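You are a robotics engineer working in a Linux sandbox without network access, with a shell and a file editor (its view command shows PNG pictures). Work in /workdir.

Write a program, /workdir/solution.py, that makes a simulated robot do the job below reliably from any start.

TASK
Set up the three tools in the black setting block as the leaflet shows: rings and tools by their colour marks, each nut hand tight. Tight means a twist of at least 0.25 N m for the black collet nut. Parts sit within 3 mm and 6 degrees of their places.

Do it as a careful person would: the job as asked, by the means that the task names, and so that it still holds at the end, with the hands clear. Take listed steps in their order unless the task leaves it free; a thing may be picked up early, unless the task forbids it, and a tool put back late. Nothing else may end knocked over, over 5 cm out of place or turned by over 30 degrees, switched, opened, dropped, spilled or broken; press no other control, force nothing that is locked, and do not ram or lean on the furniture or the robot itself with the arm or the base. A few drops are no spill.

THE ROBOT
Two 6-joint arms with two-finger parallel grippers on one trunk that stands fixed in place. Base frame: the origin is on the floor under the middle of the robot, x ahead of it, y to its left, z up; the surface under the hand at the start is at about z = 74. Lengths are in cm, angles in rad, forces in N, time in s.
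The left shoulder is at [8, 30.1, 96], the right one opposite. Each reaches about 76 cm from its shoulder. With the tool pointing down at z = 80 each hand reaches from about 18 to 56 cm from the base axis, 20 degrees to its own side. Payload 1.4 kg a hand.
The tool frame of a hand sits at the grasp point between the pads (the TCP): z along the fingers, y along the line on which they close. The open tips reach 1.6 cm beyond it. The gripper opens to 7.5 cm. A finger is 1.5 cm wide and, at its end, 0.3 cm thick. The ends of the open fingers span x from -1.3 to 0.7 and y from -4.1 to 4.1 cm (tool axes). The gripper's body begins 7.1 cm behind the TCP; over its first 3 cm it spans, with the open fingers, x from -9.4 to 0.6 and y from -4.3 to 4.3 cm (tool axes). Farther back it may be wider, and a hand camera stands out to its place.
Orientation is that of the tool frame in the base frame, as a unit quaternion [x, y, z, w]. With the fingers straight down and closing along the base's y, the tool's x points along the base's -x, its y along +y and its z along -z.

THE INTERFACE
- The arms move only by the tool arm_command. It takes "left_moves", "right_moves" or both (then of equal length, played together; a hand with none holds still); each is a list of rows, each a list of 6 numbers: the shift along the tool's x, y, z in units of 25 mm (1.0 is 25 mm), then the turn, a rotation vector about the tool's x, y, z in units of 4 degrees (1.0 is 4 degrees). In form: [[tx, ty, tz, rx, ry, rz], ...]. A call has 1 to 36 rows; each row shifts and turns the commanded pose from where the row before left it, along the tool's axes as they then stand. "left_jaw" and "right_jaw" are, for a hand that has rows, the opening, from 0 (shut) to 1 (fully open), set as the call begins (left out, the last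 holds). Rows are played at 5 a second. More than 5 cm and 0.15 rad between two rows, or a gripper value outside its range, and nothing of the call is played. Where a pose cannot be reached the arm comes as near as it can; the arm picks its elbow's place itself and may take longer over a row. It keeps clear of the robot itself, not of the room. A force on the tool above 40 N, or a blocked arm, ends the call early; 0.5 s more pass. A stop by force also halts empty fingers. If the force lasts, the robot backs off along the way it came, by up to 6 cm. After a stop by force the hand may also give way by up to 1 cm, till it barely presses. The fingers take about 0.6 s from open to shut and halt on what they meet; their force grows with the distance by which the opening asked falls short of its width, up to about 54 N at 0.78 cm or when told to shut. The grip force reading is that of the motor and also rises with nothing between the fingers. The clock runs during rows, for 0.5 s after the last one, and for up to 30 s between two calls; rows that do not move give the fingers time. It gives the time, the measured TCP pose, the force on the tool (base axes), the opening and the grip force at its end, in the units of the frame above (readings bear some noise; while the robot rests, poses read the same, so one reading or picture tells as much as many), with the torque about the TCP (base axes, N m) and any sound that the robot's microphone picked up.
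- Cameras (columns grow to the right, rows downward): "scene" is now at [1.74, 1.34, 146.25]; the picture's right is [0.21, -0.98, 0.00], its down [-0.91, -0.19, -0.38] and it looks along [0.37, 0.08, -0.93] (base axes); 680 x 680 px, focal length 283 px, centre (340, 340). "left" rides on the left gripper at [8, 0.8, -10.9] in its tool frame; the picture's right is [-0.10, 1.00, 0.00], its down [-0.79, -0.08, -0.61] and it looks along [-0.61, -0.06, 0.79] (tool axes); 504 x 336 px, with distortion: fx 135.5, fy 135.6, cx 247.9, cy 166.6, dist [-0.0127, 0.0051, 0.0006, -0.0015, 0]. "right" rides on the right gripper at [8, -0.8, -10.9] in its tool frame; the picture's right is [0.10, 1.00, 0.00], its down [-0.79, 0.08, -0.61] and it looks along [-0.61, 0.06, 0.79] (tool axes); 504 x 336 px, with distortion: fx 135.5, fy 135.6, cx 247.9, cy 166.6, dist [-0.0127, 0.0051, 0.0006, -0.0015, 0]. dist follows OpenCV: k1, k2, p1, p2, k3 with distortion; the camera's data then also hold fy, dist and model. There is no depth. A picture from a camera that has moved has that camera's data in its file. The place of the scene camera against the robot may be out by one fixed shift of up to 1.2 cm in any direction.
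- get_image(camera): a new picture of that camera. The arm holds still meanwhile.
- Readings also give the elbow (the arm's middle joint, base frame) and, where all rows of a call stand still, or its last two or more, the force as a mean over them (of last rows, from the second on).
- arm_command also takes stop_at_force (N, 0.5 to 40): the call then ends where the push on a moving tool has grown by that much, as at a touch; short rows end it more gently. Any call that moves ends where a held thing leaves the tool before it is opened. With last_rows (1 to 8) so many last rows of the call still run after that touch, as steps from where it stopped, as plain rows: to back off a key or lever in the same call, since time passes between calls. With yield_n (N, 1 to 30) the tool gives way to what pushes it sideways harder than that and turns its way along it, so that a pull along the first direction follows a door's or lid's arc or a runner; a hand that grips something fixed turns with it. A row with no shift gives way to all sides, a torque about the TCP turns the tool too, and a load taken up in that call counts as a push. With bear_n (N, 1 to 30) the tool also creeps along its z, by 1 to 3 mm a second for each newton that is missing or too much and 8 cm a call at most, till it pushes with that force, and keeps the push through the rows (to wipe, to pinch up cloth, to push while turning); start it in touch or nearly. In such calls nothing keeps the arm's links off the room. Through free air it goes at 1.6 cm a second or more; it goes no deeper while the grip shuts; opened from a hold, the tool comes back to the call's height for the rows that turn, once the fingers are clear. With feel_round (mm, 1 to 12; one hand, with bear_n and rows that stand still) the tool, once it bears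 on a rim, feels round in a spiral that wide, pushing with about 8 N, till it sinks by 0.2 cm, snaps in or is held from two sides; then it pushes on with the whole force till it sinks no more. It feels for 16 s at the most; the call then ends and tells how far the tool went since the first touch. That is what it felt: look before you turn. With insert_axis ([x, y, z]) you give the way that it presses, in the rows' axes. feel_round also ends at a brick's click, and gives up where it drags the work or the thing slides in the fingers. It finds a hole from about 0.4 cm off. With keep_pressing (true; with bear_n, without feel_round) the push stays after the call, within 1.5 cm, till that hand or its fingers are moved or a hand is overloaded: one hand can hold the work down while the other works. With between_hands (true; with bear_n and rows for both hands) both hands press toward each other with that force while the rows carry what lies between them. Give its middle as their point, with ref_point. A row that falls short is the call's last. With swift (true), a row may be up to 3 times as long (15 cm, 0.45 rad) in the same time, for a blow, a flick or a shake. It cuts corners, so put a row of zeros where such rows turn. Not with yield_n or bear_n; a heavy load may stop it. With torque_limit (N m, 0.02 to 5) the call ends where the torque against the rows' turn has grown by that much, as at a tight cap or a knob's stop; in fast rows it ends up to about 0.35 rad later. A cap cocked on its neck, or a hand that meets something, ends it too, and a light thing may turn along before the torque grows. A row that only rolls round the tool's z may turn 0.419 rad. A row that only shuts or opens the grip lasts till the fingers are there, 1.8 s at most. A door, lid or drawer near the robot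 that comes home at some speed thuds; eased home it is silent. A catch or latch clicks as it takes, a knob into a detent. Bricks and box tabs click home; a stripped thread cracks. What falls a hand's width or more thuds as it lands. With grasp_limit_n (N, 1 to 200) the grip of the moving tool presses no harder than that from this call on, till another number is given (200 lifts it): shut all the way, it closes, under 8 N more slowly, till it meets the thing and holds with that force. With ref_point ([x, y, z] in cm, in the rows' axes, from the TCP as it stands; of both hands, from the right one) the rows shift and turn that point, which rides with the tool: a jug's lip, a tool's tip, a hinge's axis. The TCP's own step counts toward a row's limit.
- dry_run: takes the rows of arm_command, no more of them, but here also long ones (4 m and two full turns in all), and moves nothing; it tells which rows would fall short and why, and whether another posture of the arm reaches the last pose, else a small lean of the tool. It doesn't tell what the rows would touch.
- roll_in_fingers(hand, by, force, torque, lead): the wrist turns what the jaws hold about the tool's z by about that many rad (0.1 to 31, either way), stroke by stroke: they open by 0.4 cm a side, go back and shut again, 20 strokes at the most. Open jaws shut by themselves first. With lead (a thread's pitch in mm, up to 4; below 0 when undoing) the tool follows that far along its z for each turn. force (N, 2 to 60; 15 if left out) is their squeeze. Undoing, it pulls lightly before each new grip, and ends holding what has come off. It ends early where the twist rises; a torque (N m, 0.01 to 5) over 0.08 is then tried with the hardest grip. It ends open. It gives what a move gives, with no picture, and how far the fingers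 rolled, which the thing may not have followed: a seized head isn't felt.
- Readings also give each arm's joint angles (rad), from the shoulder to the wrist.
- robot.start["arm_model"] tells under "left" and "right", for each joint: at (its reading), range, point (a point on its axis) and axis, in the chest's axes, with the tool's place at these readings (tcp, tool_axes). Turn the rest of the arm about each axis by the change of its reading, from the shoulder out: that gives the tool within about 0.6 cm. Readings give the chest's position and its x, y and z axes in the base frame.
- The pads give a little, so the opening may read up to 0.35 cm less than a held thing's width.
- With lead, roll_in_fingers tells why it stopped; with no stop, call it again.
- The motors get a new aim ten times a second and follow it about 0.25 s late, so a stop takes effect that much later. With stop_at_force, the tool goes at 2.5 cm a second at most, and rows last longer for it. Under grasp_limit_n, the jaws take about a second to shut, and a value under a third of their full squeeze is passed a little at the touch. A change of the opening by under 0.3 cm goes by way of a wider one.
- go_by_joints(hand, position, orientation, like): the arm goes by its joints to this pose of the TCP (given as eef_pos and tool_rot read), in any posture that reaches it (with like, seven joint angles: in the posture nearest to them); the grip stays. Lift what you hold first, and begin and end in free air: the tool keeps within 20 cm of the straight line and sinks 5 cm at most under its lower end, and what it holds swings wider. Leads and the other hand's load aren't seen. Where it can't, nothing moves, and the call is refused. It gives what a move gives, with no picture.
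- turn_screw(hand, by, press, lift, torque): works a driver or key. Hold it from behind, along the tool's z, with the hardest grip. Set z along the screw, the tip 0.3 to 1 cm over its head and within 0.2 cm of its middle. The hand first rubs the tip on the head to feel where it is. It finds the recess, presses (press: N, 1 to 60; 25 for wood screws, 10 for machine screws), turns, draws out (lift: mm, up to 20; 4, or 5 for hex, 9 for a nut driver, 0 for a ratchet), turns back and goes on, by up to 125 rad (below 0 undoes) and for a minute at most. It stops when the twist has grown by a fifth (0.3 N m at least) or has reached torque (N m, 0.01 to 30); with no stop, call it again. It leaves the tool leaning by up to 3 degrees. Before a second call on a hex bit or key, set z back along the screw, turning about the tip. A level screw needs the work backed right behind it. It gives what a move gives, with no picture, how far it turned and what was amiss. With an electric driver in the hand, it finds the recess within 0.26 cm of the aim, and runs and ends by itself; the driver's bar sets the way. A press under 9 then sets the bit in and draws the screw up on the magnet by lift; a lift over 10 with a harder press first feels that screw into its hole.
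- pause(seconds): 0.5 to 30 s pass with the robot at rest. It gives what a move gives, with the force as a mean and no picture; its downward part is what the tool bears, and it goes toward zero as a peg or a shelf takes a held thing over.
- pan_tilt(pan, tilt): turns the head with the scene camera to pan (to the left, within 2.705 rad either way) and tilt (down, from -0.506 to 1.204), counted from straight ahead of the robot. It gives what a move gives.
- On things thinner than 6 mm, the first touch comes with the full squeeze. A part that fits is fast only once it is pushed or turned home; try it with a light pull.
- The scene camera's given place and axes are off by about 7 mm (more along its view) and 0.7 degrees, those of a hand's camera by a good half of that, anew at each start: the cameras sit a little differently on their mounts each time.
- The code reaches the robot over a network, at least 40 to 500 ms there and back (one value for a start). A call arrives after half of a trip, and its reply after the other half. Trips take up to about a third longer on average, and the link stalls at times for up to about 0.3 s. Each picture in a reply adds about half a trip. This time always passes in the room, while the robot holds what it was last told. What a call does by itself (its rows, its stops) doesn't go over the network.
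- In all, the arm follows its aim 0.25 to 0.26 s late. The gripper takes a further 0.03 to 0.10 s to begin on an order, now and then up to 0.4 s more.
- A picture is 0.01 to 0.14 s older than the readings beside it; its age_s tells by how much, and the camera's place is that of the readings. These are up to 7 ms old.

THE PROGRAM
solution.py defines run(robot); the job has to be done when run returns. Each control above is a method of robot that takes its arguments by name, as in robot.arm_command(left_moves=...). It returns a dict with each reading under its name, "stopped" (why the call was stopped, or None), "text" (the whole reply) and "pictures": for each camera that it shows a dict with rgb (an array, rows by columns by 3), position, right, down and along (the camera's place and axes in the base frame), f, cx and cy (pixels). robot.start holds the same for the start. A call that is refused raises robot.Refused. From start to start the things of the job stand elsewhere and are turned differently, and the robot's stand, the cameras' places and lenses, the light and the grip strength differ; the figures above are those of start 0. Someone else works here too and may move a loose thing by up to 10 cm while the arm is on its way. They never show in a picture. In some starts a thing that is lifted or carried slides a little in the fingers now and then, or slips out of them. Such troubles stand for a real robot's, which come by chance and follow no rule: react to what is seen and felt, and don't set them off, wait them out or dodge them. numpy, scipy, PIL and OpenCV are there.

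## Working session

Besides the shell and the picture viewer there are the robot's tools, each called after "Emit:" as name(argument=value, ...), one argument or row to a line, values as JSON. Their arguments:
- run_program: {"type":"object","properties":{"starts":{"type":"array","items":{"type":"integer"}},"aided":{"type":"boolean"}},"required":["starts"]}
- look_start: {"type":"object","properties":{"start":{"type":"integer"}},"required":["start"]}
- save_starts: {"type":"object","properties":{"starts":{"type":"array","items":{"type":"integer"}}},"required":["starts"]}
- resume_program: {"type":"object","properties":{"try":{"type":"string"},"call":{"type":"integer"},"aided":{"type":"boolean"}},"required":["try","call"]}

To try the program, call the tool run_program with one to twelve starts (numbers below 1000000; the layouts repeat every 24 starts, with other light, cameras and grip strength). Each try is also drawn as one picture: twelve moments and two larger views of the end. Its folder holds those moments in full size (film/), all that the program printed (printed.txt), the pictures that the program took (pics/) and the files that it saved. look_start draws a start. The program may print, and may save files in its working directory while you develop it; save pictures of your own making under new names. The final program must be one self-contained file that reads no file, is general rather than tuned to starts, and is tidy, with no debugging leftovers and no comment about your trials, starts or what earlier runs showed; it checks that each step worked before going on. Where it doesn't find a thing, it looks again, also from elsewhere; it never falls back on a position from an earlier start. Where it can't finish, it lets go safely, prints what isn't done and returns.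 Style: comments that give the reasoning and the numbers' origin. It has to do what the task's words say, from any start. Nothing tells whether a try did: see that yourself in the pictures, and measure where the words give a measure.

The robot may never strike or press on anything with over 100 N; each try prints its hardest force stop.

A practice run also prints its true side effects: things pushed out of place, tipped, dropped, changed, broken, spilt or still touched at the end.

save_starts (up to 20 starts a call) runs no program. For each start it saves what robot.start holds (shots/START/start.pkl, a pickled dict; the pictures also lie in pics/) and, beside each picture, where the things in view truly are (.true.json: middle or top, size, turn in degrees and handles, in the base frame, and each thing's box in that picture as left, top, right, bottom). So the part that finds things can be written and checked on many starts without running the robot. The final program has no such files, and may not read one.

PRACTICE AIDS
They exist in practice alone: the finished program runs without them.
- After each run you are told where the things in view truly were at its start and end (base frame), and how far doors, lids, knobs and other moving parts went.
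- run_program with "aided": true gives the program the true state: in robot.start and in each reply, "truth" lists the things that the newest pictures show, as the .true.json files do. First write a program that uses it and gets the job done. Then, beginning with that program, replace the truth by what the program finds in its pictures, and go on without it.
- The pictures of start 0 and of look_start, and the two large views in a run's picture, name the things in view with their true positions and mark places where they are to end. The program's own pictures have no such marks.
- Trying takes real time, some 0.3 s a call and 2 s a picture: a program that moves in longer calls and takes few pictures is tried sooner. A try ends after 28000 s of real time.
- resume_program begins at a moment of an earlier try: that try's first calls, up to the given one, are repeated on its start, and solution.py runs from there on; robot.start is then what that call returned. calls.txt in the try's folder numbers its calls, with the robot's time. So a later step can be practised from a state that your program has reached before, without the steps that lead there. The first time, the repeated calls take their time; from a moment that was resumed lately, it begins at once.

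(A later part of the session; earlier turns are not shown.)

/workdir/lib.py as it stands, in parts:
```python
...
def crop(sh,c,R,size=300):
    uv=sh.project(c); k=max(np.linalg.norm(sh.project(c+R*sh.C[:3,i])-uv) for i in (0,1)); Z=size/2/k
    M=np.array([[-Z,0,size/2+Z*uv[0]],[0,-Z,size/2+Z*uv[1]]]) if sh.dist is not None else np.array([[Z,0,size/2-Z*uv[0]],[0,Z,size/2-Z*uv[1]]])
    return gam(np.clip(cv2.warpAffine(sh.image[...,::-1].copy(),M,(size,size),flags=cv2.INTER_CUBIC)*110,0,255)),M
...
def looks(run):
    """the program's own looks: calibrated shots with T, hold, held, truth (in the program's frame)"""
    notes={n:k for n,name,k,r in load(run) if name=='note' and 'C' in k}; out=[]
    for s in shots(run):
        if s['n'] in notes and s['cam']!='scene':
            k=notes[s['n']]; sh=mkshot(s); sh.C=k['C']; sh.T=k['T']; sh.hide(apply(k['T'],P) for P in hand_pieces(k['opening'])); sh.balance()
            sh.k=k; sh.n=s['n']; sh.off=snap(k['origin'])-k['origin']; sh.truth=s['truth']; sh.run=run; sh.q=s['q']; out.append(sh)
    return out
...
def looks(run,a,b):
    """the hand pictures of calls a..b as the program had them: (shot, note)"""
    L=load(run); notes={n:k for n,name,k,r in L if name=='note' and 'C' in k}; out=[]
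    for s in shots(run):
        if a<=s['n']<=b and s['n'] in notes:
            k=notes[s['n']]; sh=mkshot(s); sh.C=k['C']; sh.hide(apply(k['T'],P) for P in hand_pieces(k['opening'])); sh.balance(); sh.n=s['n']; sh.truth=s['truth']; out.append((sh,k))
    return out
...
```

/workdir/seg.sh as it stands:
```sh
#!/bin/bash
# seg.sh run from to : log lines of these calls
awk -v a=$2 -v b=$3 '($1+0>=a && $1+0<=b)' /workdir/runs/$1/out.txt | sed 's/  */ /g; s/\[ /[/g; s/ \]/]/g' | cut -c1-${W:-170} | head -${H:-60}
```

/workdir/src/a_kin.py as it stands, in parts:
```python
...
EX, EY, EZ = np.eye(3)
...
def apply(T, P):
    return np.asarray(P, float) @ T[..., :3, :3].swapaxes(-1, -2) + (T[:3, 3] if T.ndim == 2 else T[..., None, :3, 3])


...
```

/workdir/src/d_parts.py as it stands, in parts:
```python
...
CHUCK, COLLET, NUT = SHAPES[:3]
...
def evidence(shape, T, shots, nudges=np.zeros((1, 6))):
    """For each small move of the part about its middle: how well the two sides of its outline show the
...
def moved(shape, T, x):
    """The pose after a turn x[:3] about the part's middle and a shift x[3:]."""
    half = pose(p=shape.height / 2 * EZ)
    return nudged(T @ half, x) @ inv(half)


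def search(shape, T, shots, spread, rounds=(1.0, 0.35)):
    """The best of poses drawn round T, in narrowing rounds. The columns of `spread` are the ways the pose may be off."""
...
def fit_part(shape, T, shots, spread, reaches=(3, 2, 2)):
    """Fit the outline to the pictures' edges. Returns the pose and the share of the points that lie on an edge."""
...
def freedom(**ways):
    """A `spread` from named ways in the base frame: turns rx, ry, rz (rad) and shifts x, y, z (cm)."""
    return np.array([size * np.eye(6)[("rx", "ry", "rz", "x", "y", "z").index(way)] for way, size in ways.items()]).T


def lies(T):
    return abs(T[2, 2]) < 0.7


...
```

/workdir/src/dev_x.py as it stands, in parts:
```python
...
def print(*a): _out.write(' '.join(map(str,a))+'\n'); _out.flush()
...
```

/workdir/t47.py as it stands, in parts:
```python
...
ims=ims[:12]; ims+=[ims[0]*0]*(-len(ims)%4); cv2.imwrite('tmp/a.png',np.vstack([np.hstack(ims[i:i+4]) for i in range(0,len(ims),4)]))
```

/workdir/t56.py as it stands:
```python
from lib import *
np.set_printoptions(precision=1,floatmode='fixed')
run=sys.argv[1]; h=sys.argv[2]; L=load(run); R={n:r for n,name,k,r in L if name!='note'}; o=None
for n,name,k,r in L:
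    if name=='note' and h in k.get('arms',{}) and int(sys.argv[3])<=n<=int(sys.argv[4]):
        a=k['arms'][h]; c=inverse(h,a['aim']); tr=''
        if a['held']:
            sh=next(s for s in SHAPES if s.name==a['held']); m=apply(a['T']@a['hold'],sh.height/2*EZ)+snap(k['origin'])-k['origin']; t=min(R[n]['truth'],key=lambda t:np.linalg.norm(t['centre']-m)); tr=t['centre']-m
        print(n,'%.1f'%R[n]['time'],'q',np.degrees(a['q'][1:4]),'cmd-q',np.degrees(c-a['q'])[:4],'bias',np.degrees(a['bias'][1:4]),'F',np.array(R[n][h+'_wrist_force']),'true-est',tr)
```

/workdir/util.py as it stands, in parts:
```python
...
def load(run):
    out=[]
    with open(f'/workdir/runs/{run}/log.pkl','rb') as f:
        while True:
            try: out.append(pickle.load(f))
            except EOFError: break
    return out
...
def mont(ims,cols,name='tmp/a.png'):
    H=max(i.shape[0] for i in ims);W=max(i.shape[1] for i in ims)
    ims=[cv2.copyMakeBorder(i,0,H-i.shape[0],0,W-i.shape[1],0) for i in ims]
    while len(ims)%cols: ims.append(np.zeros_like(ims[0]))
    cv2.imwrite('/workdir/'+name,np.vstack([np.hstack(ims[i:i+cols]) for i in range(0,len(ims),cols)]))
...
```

```bash
cd /workdir; grep -av "crept\|locate\|at grasp\|turn Mz" runs/031_start189/out.txt | sed 's/  */ /g; s/\[ /[/g' | cut -c1-175 | head -90
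```

```text
 0 392.9 FETCH collet nut [41.81 -14.18 76.3 ] left lean 48 head -50 cost 11.3 -> [42.4 25.75] NOTE toppled skew 0 slant 132 goal up 0.0
 6 412.2 seen score 1.29 moved [-0.3 0.29 0. ] true-est [0.29 -0.41 0.05] tilt 0/180
 11 422.9 lifted op 4.07 true-est [0.34 -0.33 0.05] tilt 0/180
 15 435.0 inhand d [-0. 0.03 -0.18] true-est [-0.1 -0.03 -0.34] tilt 89/90
 16 437.6 down cmd -0.10 foot [0.02 0.05 0.19] F [-2.1 -1.6 0.9] true-est [0.17 0.05 -0.19] tilt 89/90
 19 441.9 PUT true-est [0.4 0.2 0. ] tilt 90/90
 19 441.9 FETCH collet nut [42.4 25.75 76.1 ] left lean 10 head -90 cost 18.0 -> [42.4 23.45] NOTE toppled skew 0 slant 80 goal up 0.0
 23 454.7 seen score 2.27 moved [0.49 0.07 0. ] true-est [-0.08 0.13 0. ] tilt 90/90
 26 460.8 lifted op 4.09 true-est [0.04 0.13 -0.09] tilt 90/90
 30 471.7 inhand d [-0. 0.02 0.07] true-est [-0.06 0.03 -0.13] tilt 90/89
 31 474.4 down cmd -0.10 foot [-0.09 -0.03 0.07] F [-1.1 -0.3 2.6] true-est [0.09 0.13 -0.08] tilt 90/90
 34 478.6 PUT true-est [0.2 -0. 0. ] tilt 90/90
 34 478.6 FETCH collet nut [42.4 23.45 76.1 ] left lean 40 head 90 cost 12.6 -> [42.4 -13. ] NOTE toppled skew 0 slant 50 goal up 1.0
 37 485.3 seen score 2.05 moved [0.3 0.06 0. ] true-est [-0.08 -0.06 0. ] tilt 90/90
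 41 493.9 lifted op 4.12 true-est [0.05 -0.03 -0. ] tilt 90/90
 45 506.2 inhand d [0. -0. -0.04] true-est [0.16 0. 0.04] tilt 179/0
 46 508.8 down cmd -0.10 foot [-0. -0.01 0.06] F [-2.7 1.3 1.1] true-est [0.1 0.01 -0.01] tilt 179/0
 49 513.1 PUT true-est [0.1 -0. 0.05] tilt 179/0
 49 513.1 FLIPPED [([41.0, 12.1, 75.2], 0), ([36.3, -5.9, 75.2], 0), ([42.8, -11.3, 75.2], 179)]
 49 513.1 FETCH collet nut [40.72 10.45 76.3 ] left lean 48 head -70 cost 11.5 -> [42. 22.65] NOTE toppled skew 0 slant 132 goal up 0.0
 52 519.2 seen score 1.45 moved [-0.1 0.28 0. ] true-est [0.08 -0.33 0.05] tilt 0/180
 57 530.0 lifted op 4.07 true-est [0.19 -0.59 -3.25] tilt 0/179
 60 538.8 inhand d [0. -0.02 -0.18] true-est [-1.55 -13.43 -4.18] tilt 0/90
 61 541.4 down cmd -0.10 foot [0.09 -0.09 0.23] F [-1.2 1.6 2.3] true-est [-1.39 -13.31 -1.13] tilt 0/90
 64 545.6 PUT true-est [-1.3 -13.4 -0.9] tilt 0/90
 64 545.6 FETCH collet nut [42. 22.65 76.1 ] left lean 40 head 90 cost 12.6 -> [42. -0.2] NOTE toppled skew 0 slant 50 goal up 1.0
 68 558.6 seen score 2.11 moved [0.48 0.04 0. ] true-est [-1.76 -13.44 -0.9 ] tilt 0/90
 71 564.4 lifted op 4.09 true-est [-1.46 -13.24 -4.16] tilt 0/90
 75 575.3 inhand d [0. -0. 0.02] true-est [-6. -7.5 -3.59] tilt 0/1
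 76 578.0 down cmd -0.10 foot [0.1 -0.07 0.07] F [-1.5 1.3 1. ] true-est [-6.1 -7.33 -0.02] tilt 0/0
 79 582.2 PUT true-est [-6. -7.4 0.05] tilt 0/0
 79 582.2 FLIPPED [([41.0, 12.1, 75.2], 0), ([36.3, -5.9, 75.2], 0), ([42.8, -11.3, 75.2], 179)]
 82 595.1 LOOKED [42.4 -13. 74. ]
 86 610.2 LOOKED [42.4 -13. 74. ]
 88 613.0 LOOKED [42.4 -13. 74. ]
 90 616.3 LOOKED [42. -0.2 74. ]
 93 630.1 LOOKED [42. -0.2 74. ]
 95 633.0 LOOKED [42. -0.2 74. ]
 99 648.1 LOOKED [36.07 -7.53 74. ]
 101 650.9 LOOKED [36.07 -7.53 74. ]
 103 653.8 LOOKED [36.07 -7.53 74. ]
 103 653.8 WITHDRAW head pan, tilt: [0.0, 1.0] [('black collet nut', [42.8, -11.3, 75.2], 179)]
 126 688.5 SURVEY origin [54.2 12.2 74. ] lacking [] lying [] cpu 12 mem 332
 126 688.5 FETCH collet nut [36.05 -7.55 74. ] left lean 18 head -50 cost 0.0 -> red 
 130 704.6 seen score 2.53 moved [-0. 0.03 0. ] true-est [-0.05 -0.08 0.05] tilt 0/0
 133 711.3 lifted op 4.09 true-est [-0.09 -0.05 -3.02] tilt 0/0
 136 718.3 inhand d [0.01 -0. 0. ] true-est [-13.4 -11.71 -14.46] tilt 0/0
 142 729.8 down cmd 0.05 foot [-0.02 -0.03 0.44] F [0.3 -1.7 0.1] true-est [-13.48 -11.78 -11.14] tilt 0/0
 143 731.0 down cmd -0.10 foot [0.09 -0.04 0.36] F [0.1 -1.3 -0.7] true-est [-13.58 -11.76 -11.06] tilt 0/0
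 144 732.2 down cmd -0.50 foot [-0.11 0.02 -0.21] F [-1.3 -0.3 0.1] true-est [-13.39 -11.82 -10.49] tilt 0/0
 147 736.5 PUT true-est [-13.5 -11.8 -10.7] tilt 0/0
 148 736.5 standing collet nut dz -0.43 score 0.74
 148 736.5 TIGHTEN red
 148 736.5 stroke left [18. 80. -100.]
 177 866.4 ## stopped in row 17 (left hand): the torque grew by the amount asked; the commanded pose is now the measured one
 191 885.3 TIGHT after 1483 true-est [-13.5 -11.8 -9.9] tilt 0/0
 191 885.3 FETCH collet nut [42.32 -0.25 74. ] left lean 25 head -40 cost 0.0 -> yellow 
 194 891.5 seen score 2.83 moved [0.03 -0.09 0. ] true-est [-6.35 -7.26 0.05] tilt 0/0
 197 898.0 lifted op 4.09 true-est [-6.41 -7.13 -3.33] tilt 0/0
 200 904.7 inhand d [0.01 -0. 0.09] true-est [-13.53 -2.16 -14.2 ] tilt 0/0
 204 912.0 down cmd 0.05 foot [0.17 -0.09 1. ] F [2.3 -0.9 7.5] true-est [-13.66 -1.71 -11.7 ] tilt 0/0
 210 923.1 down cmd 0.05 foot [0.42 -0.19 1.01] F [2.6 -1.6 7.3] true-est [-13.91 -1.61 -11.71] tilt 0/1
 214 930.2 down cmd 0.05 foot [-0.17 0.01 0.97] F [1.4 -0.3 6.6] true-est [-13.33 -1.81 -11.67] tilt 0/0
 218 937.2 down cmd 0.05 foot [0.22 0.14 1. ] F [1.8 -0.2 5.3] true-est [-13.71 -1.94 -11.7 ] tilt 0/1
 222 944.3 down cmd 0.05 foot [0.26 -0.34 1.02] F [3.9 -0.7 7.3] true-est [-13.74 -1.47 -11.72] tilt 0/1
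 227 953.4 down cmd 0.05 foot [0.75 -0.39 1.03] F [1.7 -0.7 5.8] true-est [-14.24 -1.42 -11.73] tilt 0/1
 232 962.6 down cmd 0.05 foot [-0.28 0.06 1. ] F [0.1 -0.3 4.9] true-est [-13.2 -1.86 -11.7 ] tilt 0/1
 233 964.5 NOTE lower failed
 236 968.6 inhand d [0. -0. 0.02] true-est [-13.5 -2. -14.3] tilt 0/0
 242 979.9 down cmd 0.05 foot [0.2 -0.17 1.02] F [4.1 -2.6 6. ] true-est [-13.7 -1.63 -11.72] tilt 0/0
 248 991.0 down cmd 0.05 foot [0.58 -0.11 1.1 ] F [1.7 -1. 5.2] true-est [-14.07 -1.69 -11.8 ] tilt 0/1
 252 998.0 down cmd 0.05 foot [-0.18 0.01 1.04] F [1.7 0.2 5.9] true-est [-13.31 -1.81 -11.74] tilt 0/0
 258 1009.1 down cmd 0.05 foot [0.29 0.15 1. ] F [-0.6 -0.5 3.5] true-est [-13.78 -1.95 -11.7 ] tilt 0/1
 261 1014.2 down cmd 0.05 foot [0.09 -0.49 1.04] F [0.2 1.2 4.2] true-est [-13.58 -1.31 -11.74] tilt 0/1
 265 1021.3 down cmd 0.05 foot [0.76 -0.27 1.04] F [3.1 -0.9 7.3] true-est [-14.25 -1.53 -11.74] tilt 0/0
 269 1028.5 down cmd 0.05 foot [-0.38 0.08 1.09] F [3.4 -1.6 6.2] true-est [-13.1 -1.89 -11.79] tilt 0/1
 270 1030.3 NOTE lower failed
Looking again the collet nut doesn't go home
```

```bash
cd /workdir && cat > t73.py <<'E'
from lib import *
run='031_start189'; ims=[]
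L=load(run); notes={n:k for n,name,k,r in L if name=='note' and 'C' in k}
import glob
print(sorted(glob.glob(f'runs/{run}/pics/*.png'))[:4], len(glob.glob(f'runs/{run}/pics/*.png')), sorted(notes)[:8])
LL=looks(run,0,270); print([s.n for s,k in LL])
for s,k in LL:
    if k['held'] or s.n not in (6,23,37,68,82,86,88,90,93,95,99,101,103,130,194): continue
    nut=min((T for nm,T,pl in k['parts'] if nm=='collet nut'),key=lambda T:np.linalg.norm(T[:3,3]-k['T'][:3,3]))
    if nut[2,2]<-.7: nut=moved(NUT,nut,np.r_[np.pi*EY,0,0,0])
    other=moved(NUT,nut,np.r_[np.pi*(EZ if lies(nut) else EY),0,0,0]); r=[]
    for T in (nut,other):
        T=search(NUT,T,[s],freedom(x=.3,y=.3))[0]; T,share=fit_part(NUT,T,[s],freedom(x=.2,y=.2)); r+=[evidence(NUT,T,[s])[0][0],share]
    im=crop(s,apply(nut,1.15*EZ),3.2,220)[0]; cv2.putText(im,'%d %.2f %.2f|%.2f %.2f'%(s.n,*r),(2,12),0,.45,(0,255,255)); ims.append(im)
mont(ims,5)
E
python3 t73.py
```

```text
['runs/031_start189/pics/256_right.png', 'runs/031_start189/pics/263_left.png', 'runs/031_start189/pics/273_left.png', 'runs/031_start189/pics/282_left.png'] 40 [6, 15, 23, 30, 37, 45, 52, 60]
[6, 15, 23, 30, 37, 45, 52, 60, 68, 75, 82, 86, 88, 90, 93, 95, 99, 101, 103, 110, 111, 113, 114, 116, 117, 119, 120, 122, 123, 125, 126, 130, 136, 148, 150, 194, 200, 236]
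```

View /workdir/tmp/a.png

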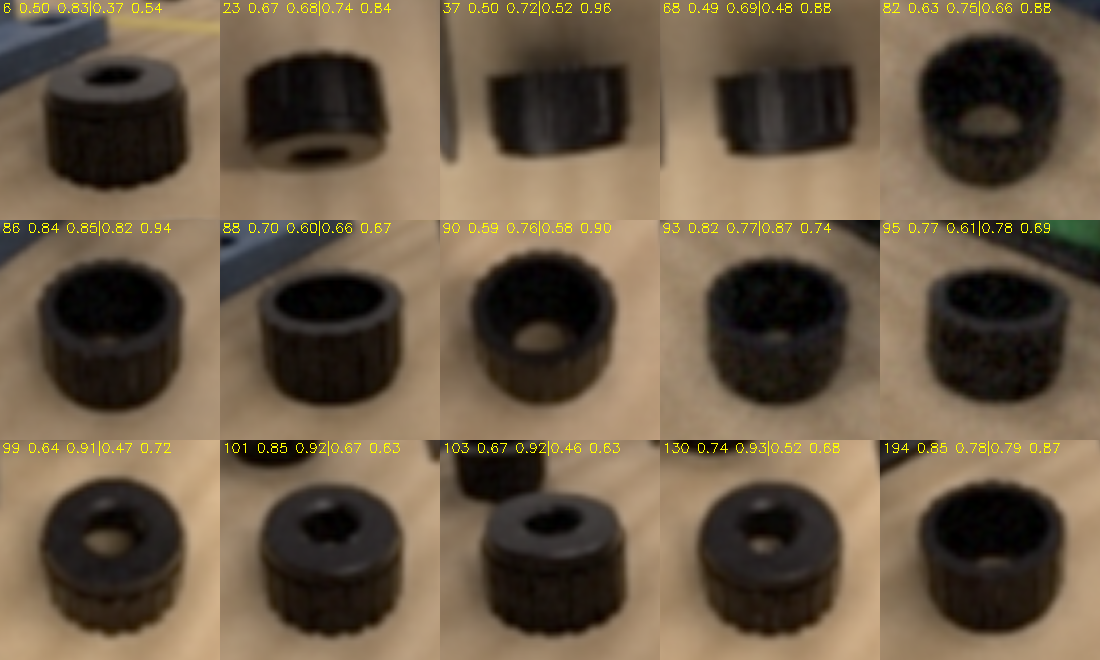

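```bash
cd /workdir && H=40 W=130 ./seg.sh 030_start183 24 86 | grep -v "crept\|locate"; H=40 W=130 ./seg.sh 030_start187 468 520 | grep -v "crept\|locate"
```

```text
 27 57.0 seen score 1.14 moved [-0.39 -0.26 0.] true-est [0.45 0.29 0.01] tilt 0/0 dyaw 0
 28 60.0 at grasp [-0.03 -0.09 0.06]
 30 63.5 lifted op 3.95 true-est [0.01 0.53 -0.25] tilt 4/5 dyaw -0
 33 69.3 inhand d [0.02 -0. 0.02] true-est [1.4 0.22 -0.19] tilt 17/2 dyaw 0
 39 82.6 down cmd 2.00 foot [1.71 -0.07 4.23] F [-3.8 0.9 1.5] true-est [0.73 0. -0.01] tilt 7/4 dyaw 1
 45 95.4 down cmd 2.00 foot [1.61 -0.04 4.24] F [-2.8 1. 2.7] true-est [0.68 0.1 -0.02] tilt 3/3 dyaw 0
 51 108.0 down cmd 2.00 foot [1.45 -0.35 4.22] F [-3.1 1.4 4.8] true-est [0.71 0.27 -0.1] tilt 3/4 dyaw 1
 57 120.5 down cmd 2.00 foot [1.77 -0.19 4.23] F [-3.4 1.1 4.8] true-est [0.53 0.18 -0.01] tilt 1/5 dyaw 1
 63 133.1 down cmd 2.00 foot [1.5 -0.64 4.23] F [-3.9 2.3 5.9] true-est [0.64 0.45 -0.] tilt 3/4 dyaw 2
 69 145.5 down cmd 2.00 foot [2.11 -0.49 4.25] F [-4.4 0.4 4.6] true-est [0.44 0.2 -0.03] tilt 1/4 dyaw 2
 75 158.3 down cmd 2.00 foot [0.8 -0.33 4.15] F [-4. 0.1 3.8] true-est [0.71 0.06 -0.03] tilt 6/4 dyaw 3
 76 159.3 NOTE lower failed
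 79 163.8 inhand d [-0.01 0. -0.07] true-est [0.79 0.19 -0.39] tilt 3/4 dyaw 3
 85 176.6 down cmd 2.00 foot [0.79 -0.02 3.53] F [-2.7 0.1 -3.1] true-est [0.17 0.12 -0.22] tilt 7/2 dyaw 4
 468 1125.6 lifted op 1.06 true-est [-0.03 -0.07 -0.22] tilt 1/1
 471 1132.6 inhand d [-0.01 -0.02 -0.19] true-est [0.03 -0.1 0.03] tilt 0/0
 475 1140.6 down cmd 2.40 foot [-0.01 0.02 3.09] F [0. 0.4 3.9] true-est [0.1 0.01 0.21] tilt 1/0
 476 1141.9 down cmd 2.00 foot [0.15 0.37 3.17] F [0.9 1.3 3.1] true-est [0.12 -0.17 0.13] tilt 1/1
 482 1153.7 down cmd 2.40 foot [0.65 0.81 3.18] F [5.3 5.2 2.5] true-est [-0.04 -0.16 0.12] tilt 6/2
 488 1165.5 down cmd 2.40 foot [0.03 0.23 3.22] F [0.5 -0.8 -0.3] true-est [0.03 -0.13 0.18] tilt 4/1
 491 1170.9 down cmd 2.40 foot [-0.01 0.44 3.08] F [1.1 0.4 1.2] true-est [0.07 -0.18 0.13] tilt 4/1
 492 1172.2 down cmd 2.00 foot [0.11 0.5 3.03] F [0.2 0.3 1.3] true-est [0.08 -0.22 0.17] tilt 3/1
 497 1182.1 down cmd 2.40 foot [0.22 0.26 3.13] F [0. 1.3 1.8] true-est [0.01 -0.16 0.18] tilt 4/1
 503 1193.8 down cmd 2.40 foot [0.52 0.59 3.13] F [1.1 -0.2 3.1] true-est [-0.11 -0.14 0.17] tilt 5/1
 508 1203.6 down cmd 2.40 foot [-0.02 -0.09 3.62] F [1.6 0. 1.6] true-est [0.13 -0.2 0.28] tilt 3/2
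 509 1206.0 NOTE lower failed
 512 1210.2 inhand d [-0.01 -0.02 -0.01] true-est [-0.03 -0.22 0.05] tilt 4/0
 515 1216.4 down cmd 2.40 foot [0.19 0.21 3.14] F [0. -0.3 1.4] true-est [-0.05 -0.16 0.16] tilt 4/1
```

```bash
cd /workdir && H=60 W=130 ./seg.sh 030_start183 23 100 | grep  "crept\|locate\|FETCH\|PUT\|standing"; python3 t56.py 030_start183 left 28 46; python3 t56.py 030_start183 left 76 96
```

```text
 23 35.3 FETCH collet chuck [66.53 8.77 74.] left lean 57 head -3 cost 1.7 -> red 
 27 57.0 locate share 0.59 [-0.56 -0. -0.12] [0.33 -0.28 0.19]
 33 69.3 locate share 0.59 [-0.14 0.34 0.4] [0.37 0.57 -0.25]
 38 80.6 crept 4 [0.37 -0.03 0.66]
 44 93.4 crept 4 [0.42 -0.04 0.72]
 50 106.0 crept 4 [0.26 -0.12 0.54]
 56 118.5 crept 4 [0.45 -0.35 0.64]
 62 131.1 crept 4 [0.59 -0.22 0.7]
 68 143.5 crept 4 [0.6 -0.29 0.78]
 74 156.2 crept 4 [0.44 -0.3 0.51]
 84 174.7 crept 4 [-0.12 0.15 -0.05]
 88 182.1 crept 2 [-0.05 -0.09 0.05]
 100 206.1 PUT true-est [-0.1 0. 0.01] tilt 0/0 dyaw -1
28 60.0 q [68.4 51.5 11.3] cmd-q [-0.3  0.7  0.8 -0.9] bias [ 0.3  0.4 -0.5] F [-1.3  0.3  1.0] true-est 
29 62.4 q [68.4 51.7 10.8] cmd-q [-0.3  0.7  0.6 -0.3] bias [ 0.3  0.4 -0.5] F [-3.2  0.6  2.5] true-est 
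31 67.0 q [39.8 93.0  1.0] cmd-q [-0.1 -2.9 -1.8 -7.2] bias [ 0.3 -0.2 -1.0] F [ 1.7 -2.3 -5.3] true-est [1.2 0.4 0.0]
32 69.3 q [39.7 92.3  0.9] cmd-q [-0.1 -2.6 -1.9 -7.8] bias [-0.3 -0.4 -1.6] F [-1.0 -0.2 -6.2] true-est [1.2 0.5 0.1]
34 71.7 q [40.4 92.9 -2.6] cmd-q [ 0.4 -1.8 -1.7 -8.3] bias [-0.3 -0.4 -1.6] F [-0.1  0.3 -4.9] true-est [ 1.2  0.1 -0.2]
35 73.9 q [40.5 92.9 -2.9] cmd-q [-0.2 -1.7 -1.5 -8.3] bias [ 0.3 -0.2 -2.0] F [-0.2 -1.0 -6.0] true-est [ 1.2  0.1 -0.1]
36 76.1 q [41.0 93.0 -4.1] cmd-q [-0.4 -1.4 -1.4 -7.6] bias [ 0.6 -0.0 -1.4] F [-1.3 -0.8 -4.8] true-est [ 1.2  0.2 -0.2]
37 78.3 q [41.0 93.0 -4.0] cmd-q [-0.5 -1.1 -1.2 -6.9] bias [ 0.8  0.1 -0.9] F [ 0.1 -0.4 -2.7] true-est [ 1.1  0.1 -0.2]
38 80.6 q [41.0 93.3 -4.7] cmd-q [-0.4 -0.8 -1.3 -5.6] bias [1.1 0.1 0.1] F [-0.1 -0.4 -3.2] true-est [ 1.1  0.0 -0.2]
39 82.6 q [42.0 93.5 -8.5] cmd-q [-0.1  0.3 -0.7 -3.2] bias [1.1 0.1 0.1] F [-3.8  0.9  1.5] true-est [ 0.7  0.0 -0.0]
40 84.2 q [42.0 91.5 -4.6] cmd-q [-0.2 -2.5 -1.6 -3.3] bias [1.1 0.1 0.1] F [ 2.0 -0.8 -7.1] true-est [ 0.9  0.2 -0.1]
41 86.4 q [42.0 91.6 -4.6] cmd-q [-0.3 -0.9 -0.7 -4.2] bias [1.0 0.5 1.3] F [ 0.0 -0.8 -0.8] true-est [ 0.8  0.1 -0.2]
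42 88.8 q [41.7 91.9 -4.0] cmd-q [-0.2 -0.7 -0.5 -3.4] bias [1.2 0.7 2.1] F [ 2.2 -1.2 -1.4] true-est [ 0.9  0.2 -0.1]
43 91.1 q [41.6 91.9 -3.7] cmd-q [-0.2 -0.4 -0.2 -2.9] bias [1.4 1.0 2.6] F [-1.2 -0.4  0.5] true-est [ 0.9  0.1 -0.1]
44 93.4 q [41.6 91.9 -3.7] cmd-q [-0.0 -0.1  0.1 -2.4] bias [1.6 1.2 2.6] F [ 0.4 -0.5  2.0] true-est [ 0.9  0.2 -0.1]
45 95.4 q [42.1 92.8 -7.3] cmd-q [ 0.3  1.3  0.3 -1.5] bias [1.6 1.2 2.6] F [-2.8  1.0  2.7] true-est [ 0.7  0.1 -0.0]
46 97.1 q [40.7 94.1 -5.0] cmd-q [ 0.3 -1.8  0.0 -1.2] bias [1.6 1.2 2.6] F [ 3.9 -1.5 -3.1] true-est [ 1.1  0.2 -0.0]
77 161.5 q [40.9 91.5 -0.8] cmd-q [-0.4 -2.7 -1.4 -2.3] bias [1.2 0.8 2.6] F [-0.6 -0.4 -5.3] true-est [ 0.9  0.1 -0.1]
78 163.8 q [40.2 92.4  2.2] cmd-q [-0.4 -0.9 -1.0 -5.8] bias [0.6 0.5 0.8] F [ 0.7 -1.0 -2.5] true-est [ 0.7  0.2 -0.3]
81 167.8 q [42.0 93.9 -3.4] cmd-q [-0.3 -1.4 -1.3 -6.3] bias [0.2 0.2 0.2] F [-1.1 -0.9 -5.5] true-est [ 0.5  0.1 -0.3]
82 170.2 q [41.9 93.4 -3.0] cmd-q [-0.4 -1.9 -1.4 -7.4] bias [-0.2  0.1 -0.6] F [ 0.5 -0.2 -5.1] true-est [ 0.4  0.1 -0.4]
83 172.5 q [41.3 93.5 -3.5] cmd-q [-0.3 -1.8 -1.4 -7.8] bias [-0.1  0.0 -1.1] F [ 0.2 -0.5 -4.8] true-est [ 0.5  0.2 -0.2]
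84 174.7 q [41.3 93.7 -3.9] cmd-q [-0.3 -1.7 -1.6 -8.0] bias [-0.0 -0.1 -1.2] F [-2.4 -0.2 -4.5] true-est [ 0.5  0.0 -0.2]
85 176.6 q [42.1 93.6 -6.7] cmd-q [-0.3 -0.6 -0.9 -7.8] bias [-0.0 -0.1 -1.2] F [-2.7  0.1 -3.1] true-est [ 0.2  0.1 -0.2]
87 179.9 q [42.0 92.5 -4.3] cmd-q [-0.3 -1.7 -1.6 -7.3] bias [-0.1 -0.2 -0.8] F [-1.5 -0.5 -6.1] true-est [ 0.2  0.2 -0.3]
88 182.1 q [41.9 92.5 -3.5] cmd-q [-0.3 -1.6 -1.6 -7.4] bias [-0.0 -0.1 -0.8] F [-0.4  0.2 -5.6] true-est [ 0.2  0.2 -0.3]
89 184.0 q [43.6 93.1 -5.9] cmd-q [-0.3 -1.5 -1.4 -7.7] bias [-0.0 -0.1 -0.8] F [-0.1 -0.6 -5.1] true-est [ 0.2  0.1 -0.3]
90 186.1 q [44.3 93.7 -7.5] cmd-q [-0.4  0.4 -1.1 -9.4] bias [-0.0 -0.1 -0.8] F [-8.6  1.0  3.0] true-est [ 0.0  0.2 -0.2]
91 187.7 q [44.4 93.9 -7.9] cmd-q [-0.4  0.8 -1.3 -9.6] bias [-0.0 -0.1 -0.8] F [-11.4   2.5   4.7] true-est [ 0.1  0.1 -0.1]
92 189.4 q [45.3 92.1 -6.1] cmd-q [-0.3  0.7 -2.2 -6.5] bias [-0.0 -0.1 -0.8] F [-13.3   4.1   3.5] true-est [ 0.0 -0.1 -0.1]
93 191.2 q [ 44.0  95.2 -10.1] cmd-q [-0.7 -1.4 -1.3 -9.2] bias [-0.0 -0.1 -0.8] F [-6.4  0.4  0.5] true-est [0.1 0.1 0.0]
94 193.3 q [46.3 89.1 -1.9] cmd-q [-0.7  0.8 -2.0 -6.7] bias [-0.0 -0.1 -0.8] F [-11.5   4.1   1.8] true-est [ 0.1  0.1 -0.2]
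95 195.6 q [ 44.0  95.8 -11.8] cmd-q [-0.7 -1.7 -1.2 -8.3] bias [-0.0 -0.1 -0.8] F [-3.7  0.2 -1.5] true-est [-0.1  0.1  0.1]
96 197.9 q [48.3 85.7  0.6] cmd-q [-0.1  0.2 -2.1 -4.1] bias [-0.0 -0.1 -0.8] F [-7.5  2.9 -1.5] true-est [-0.2  0.0  0.0]
```

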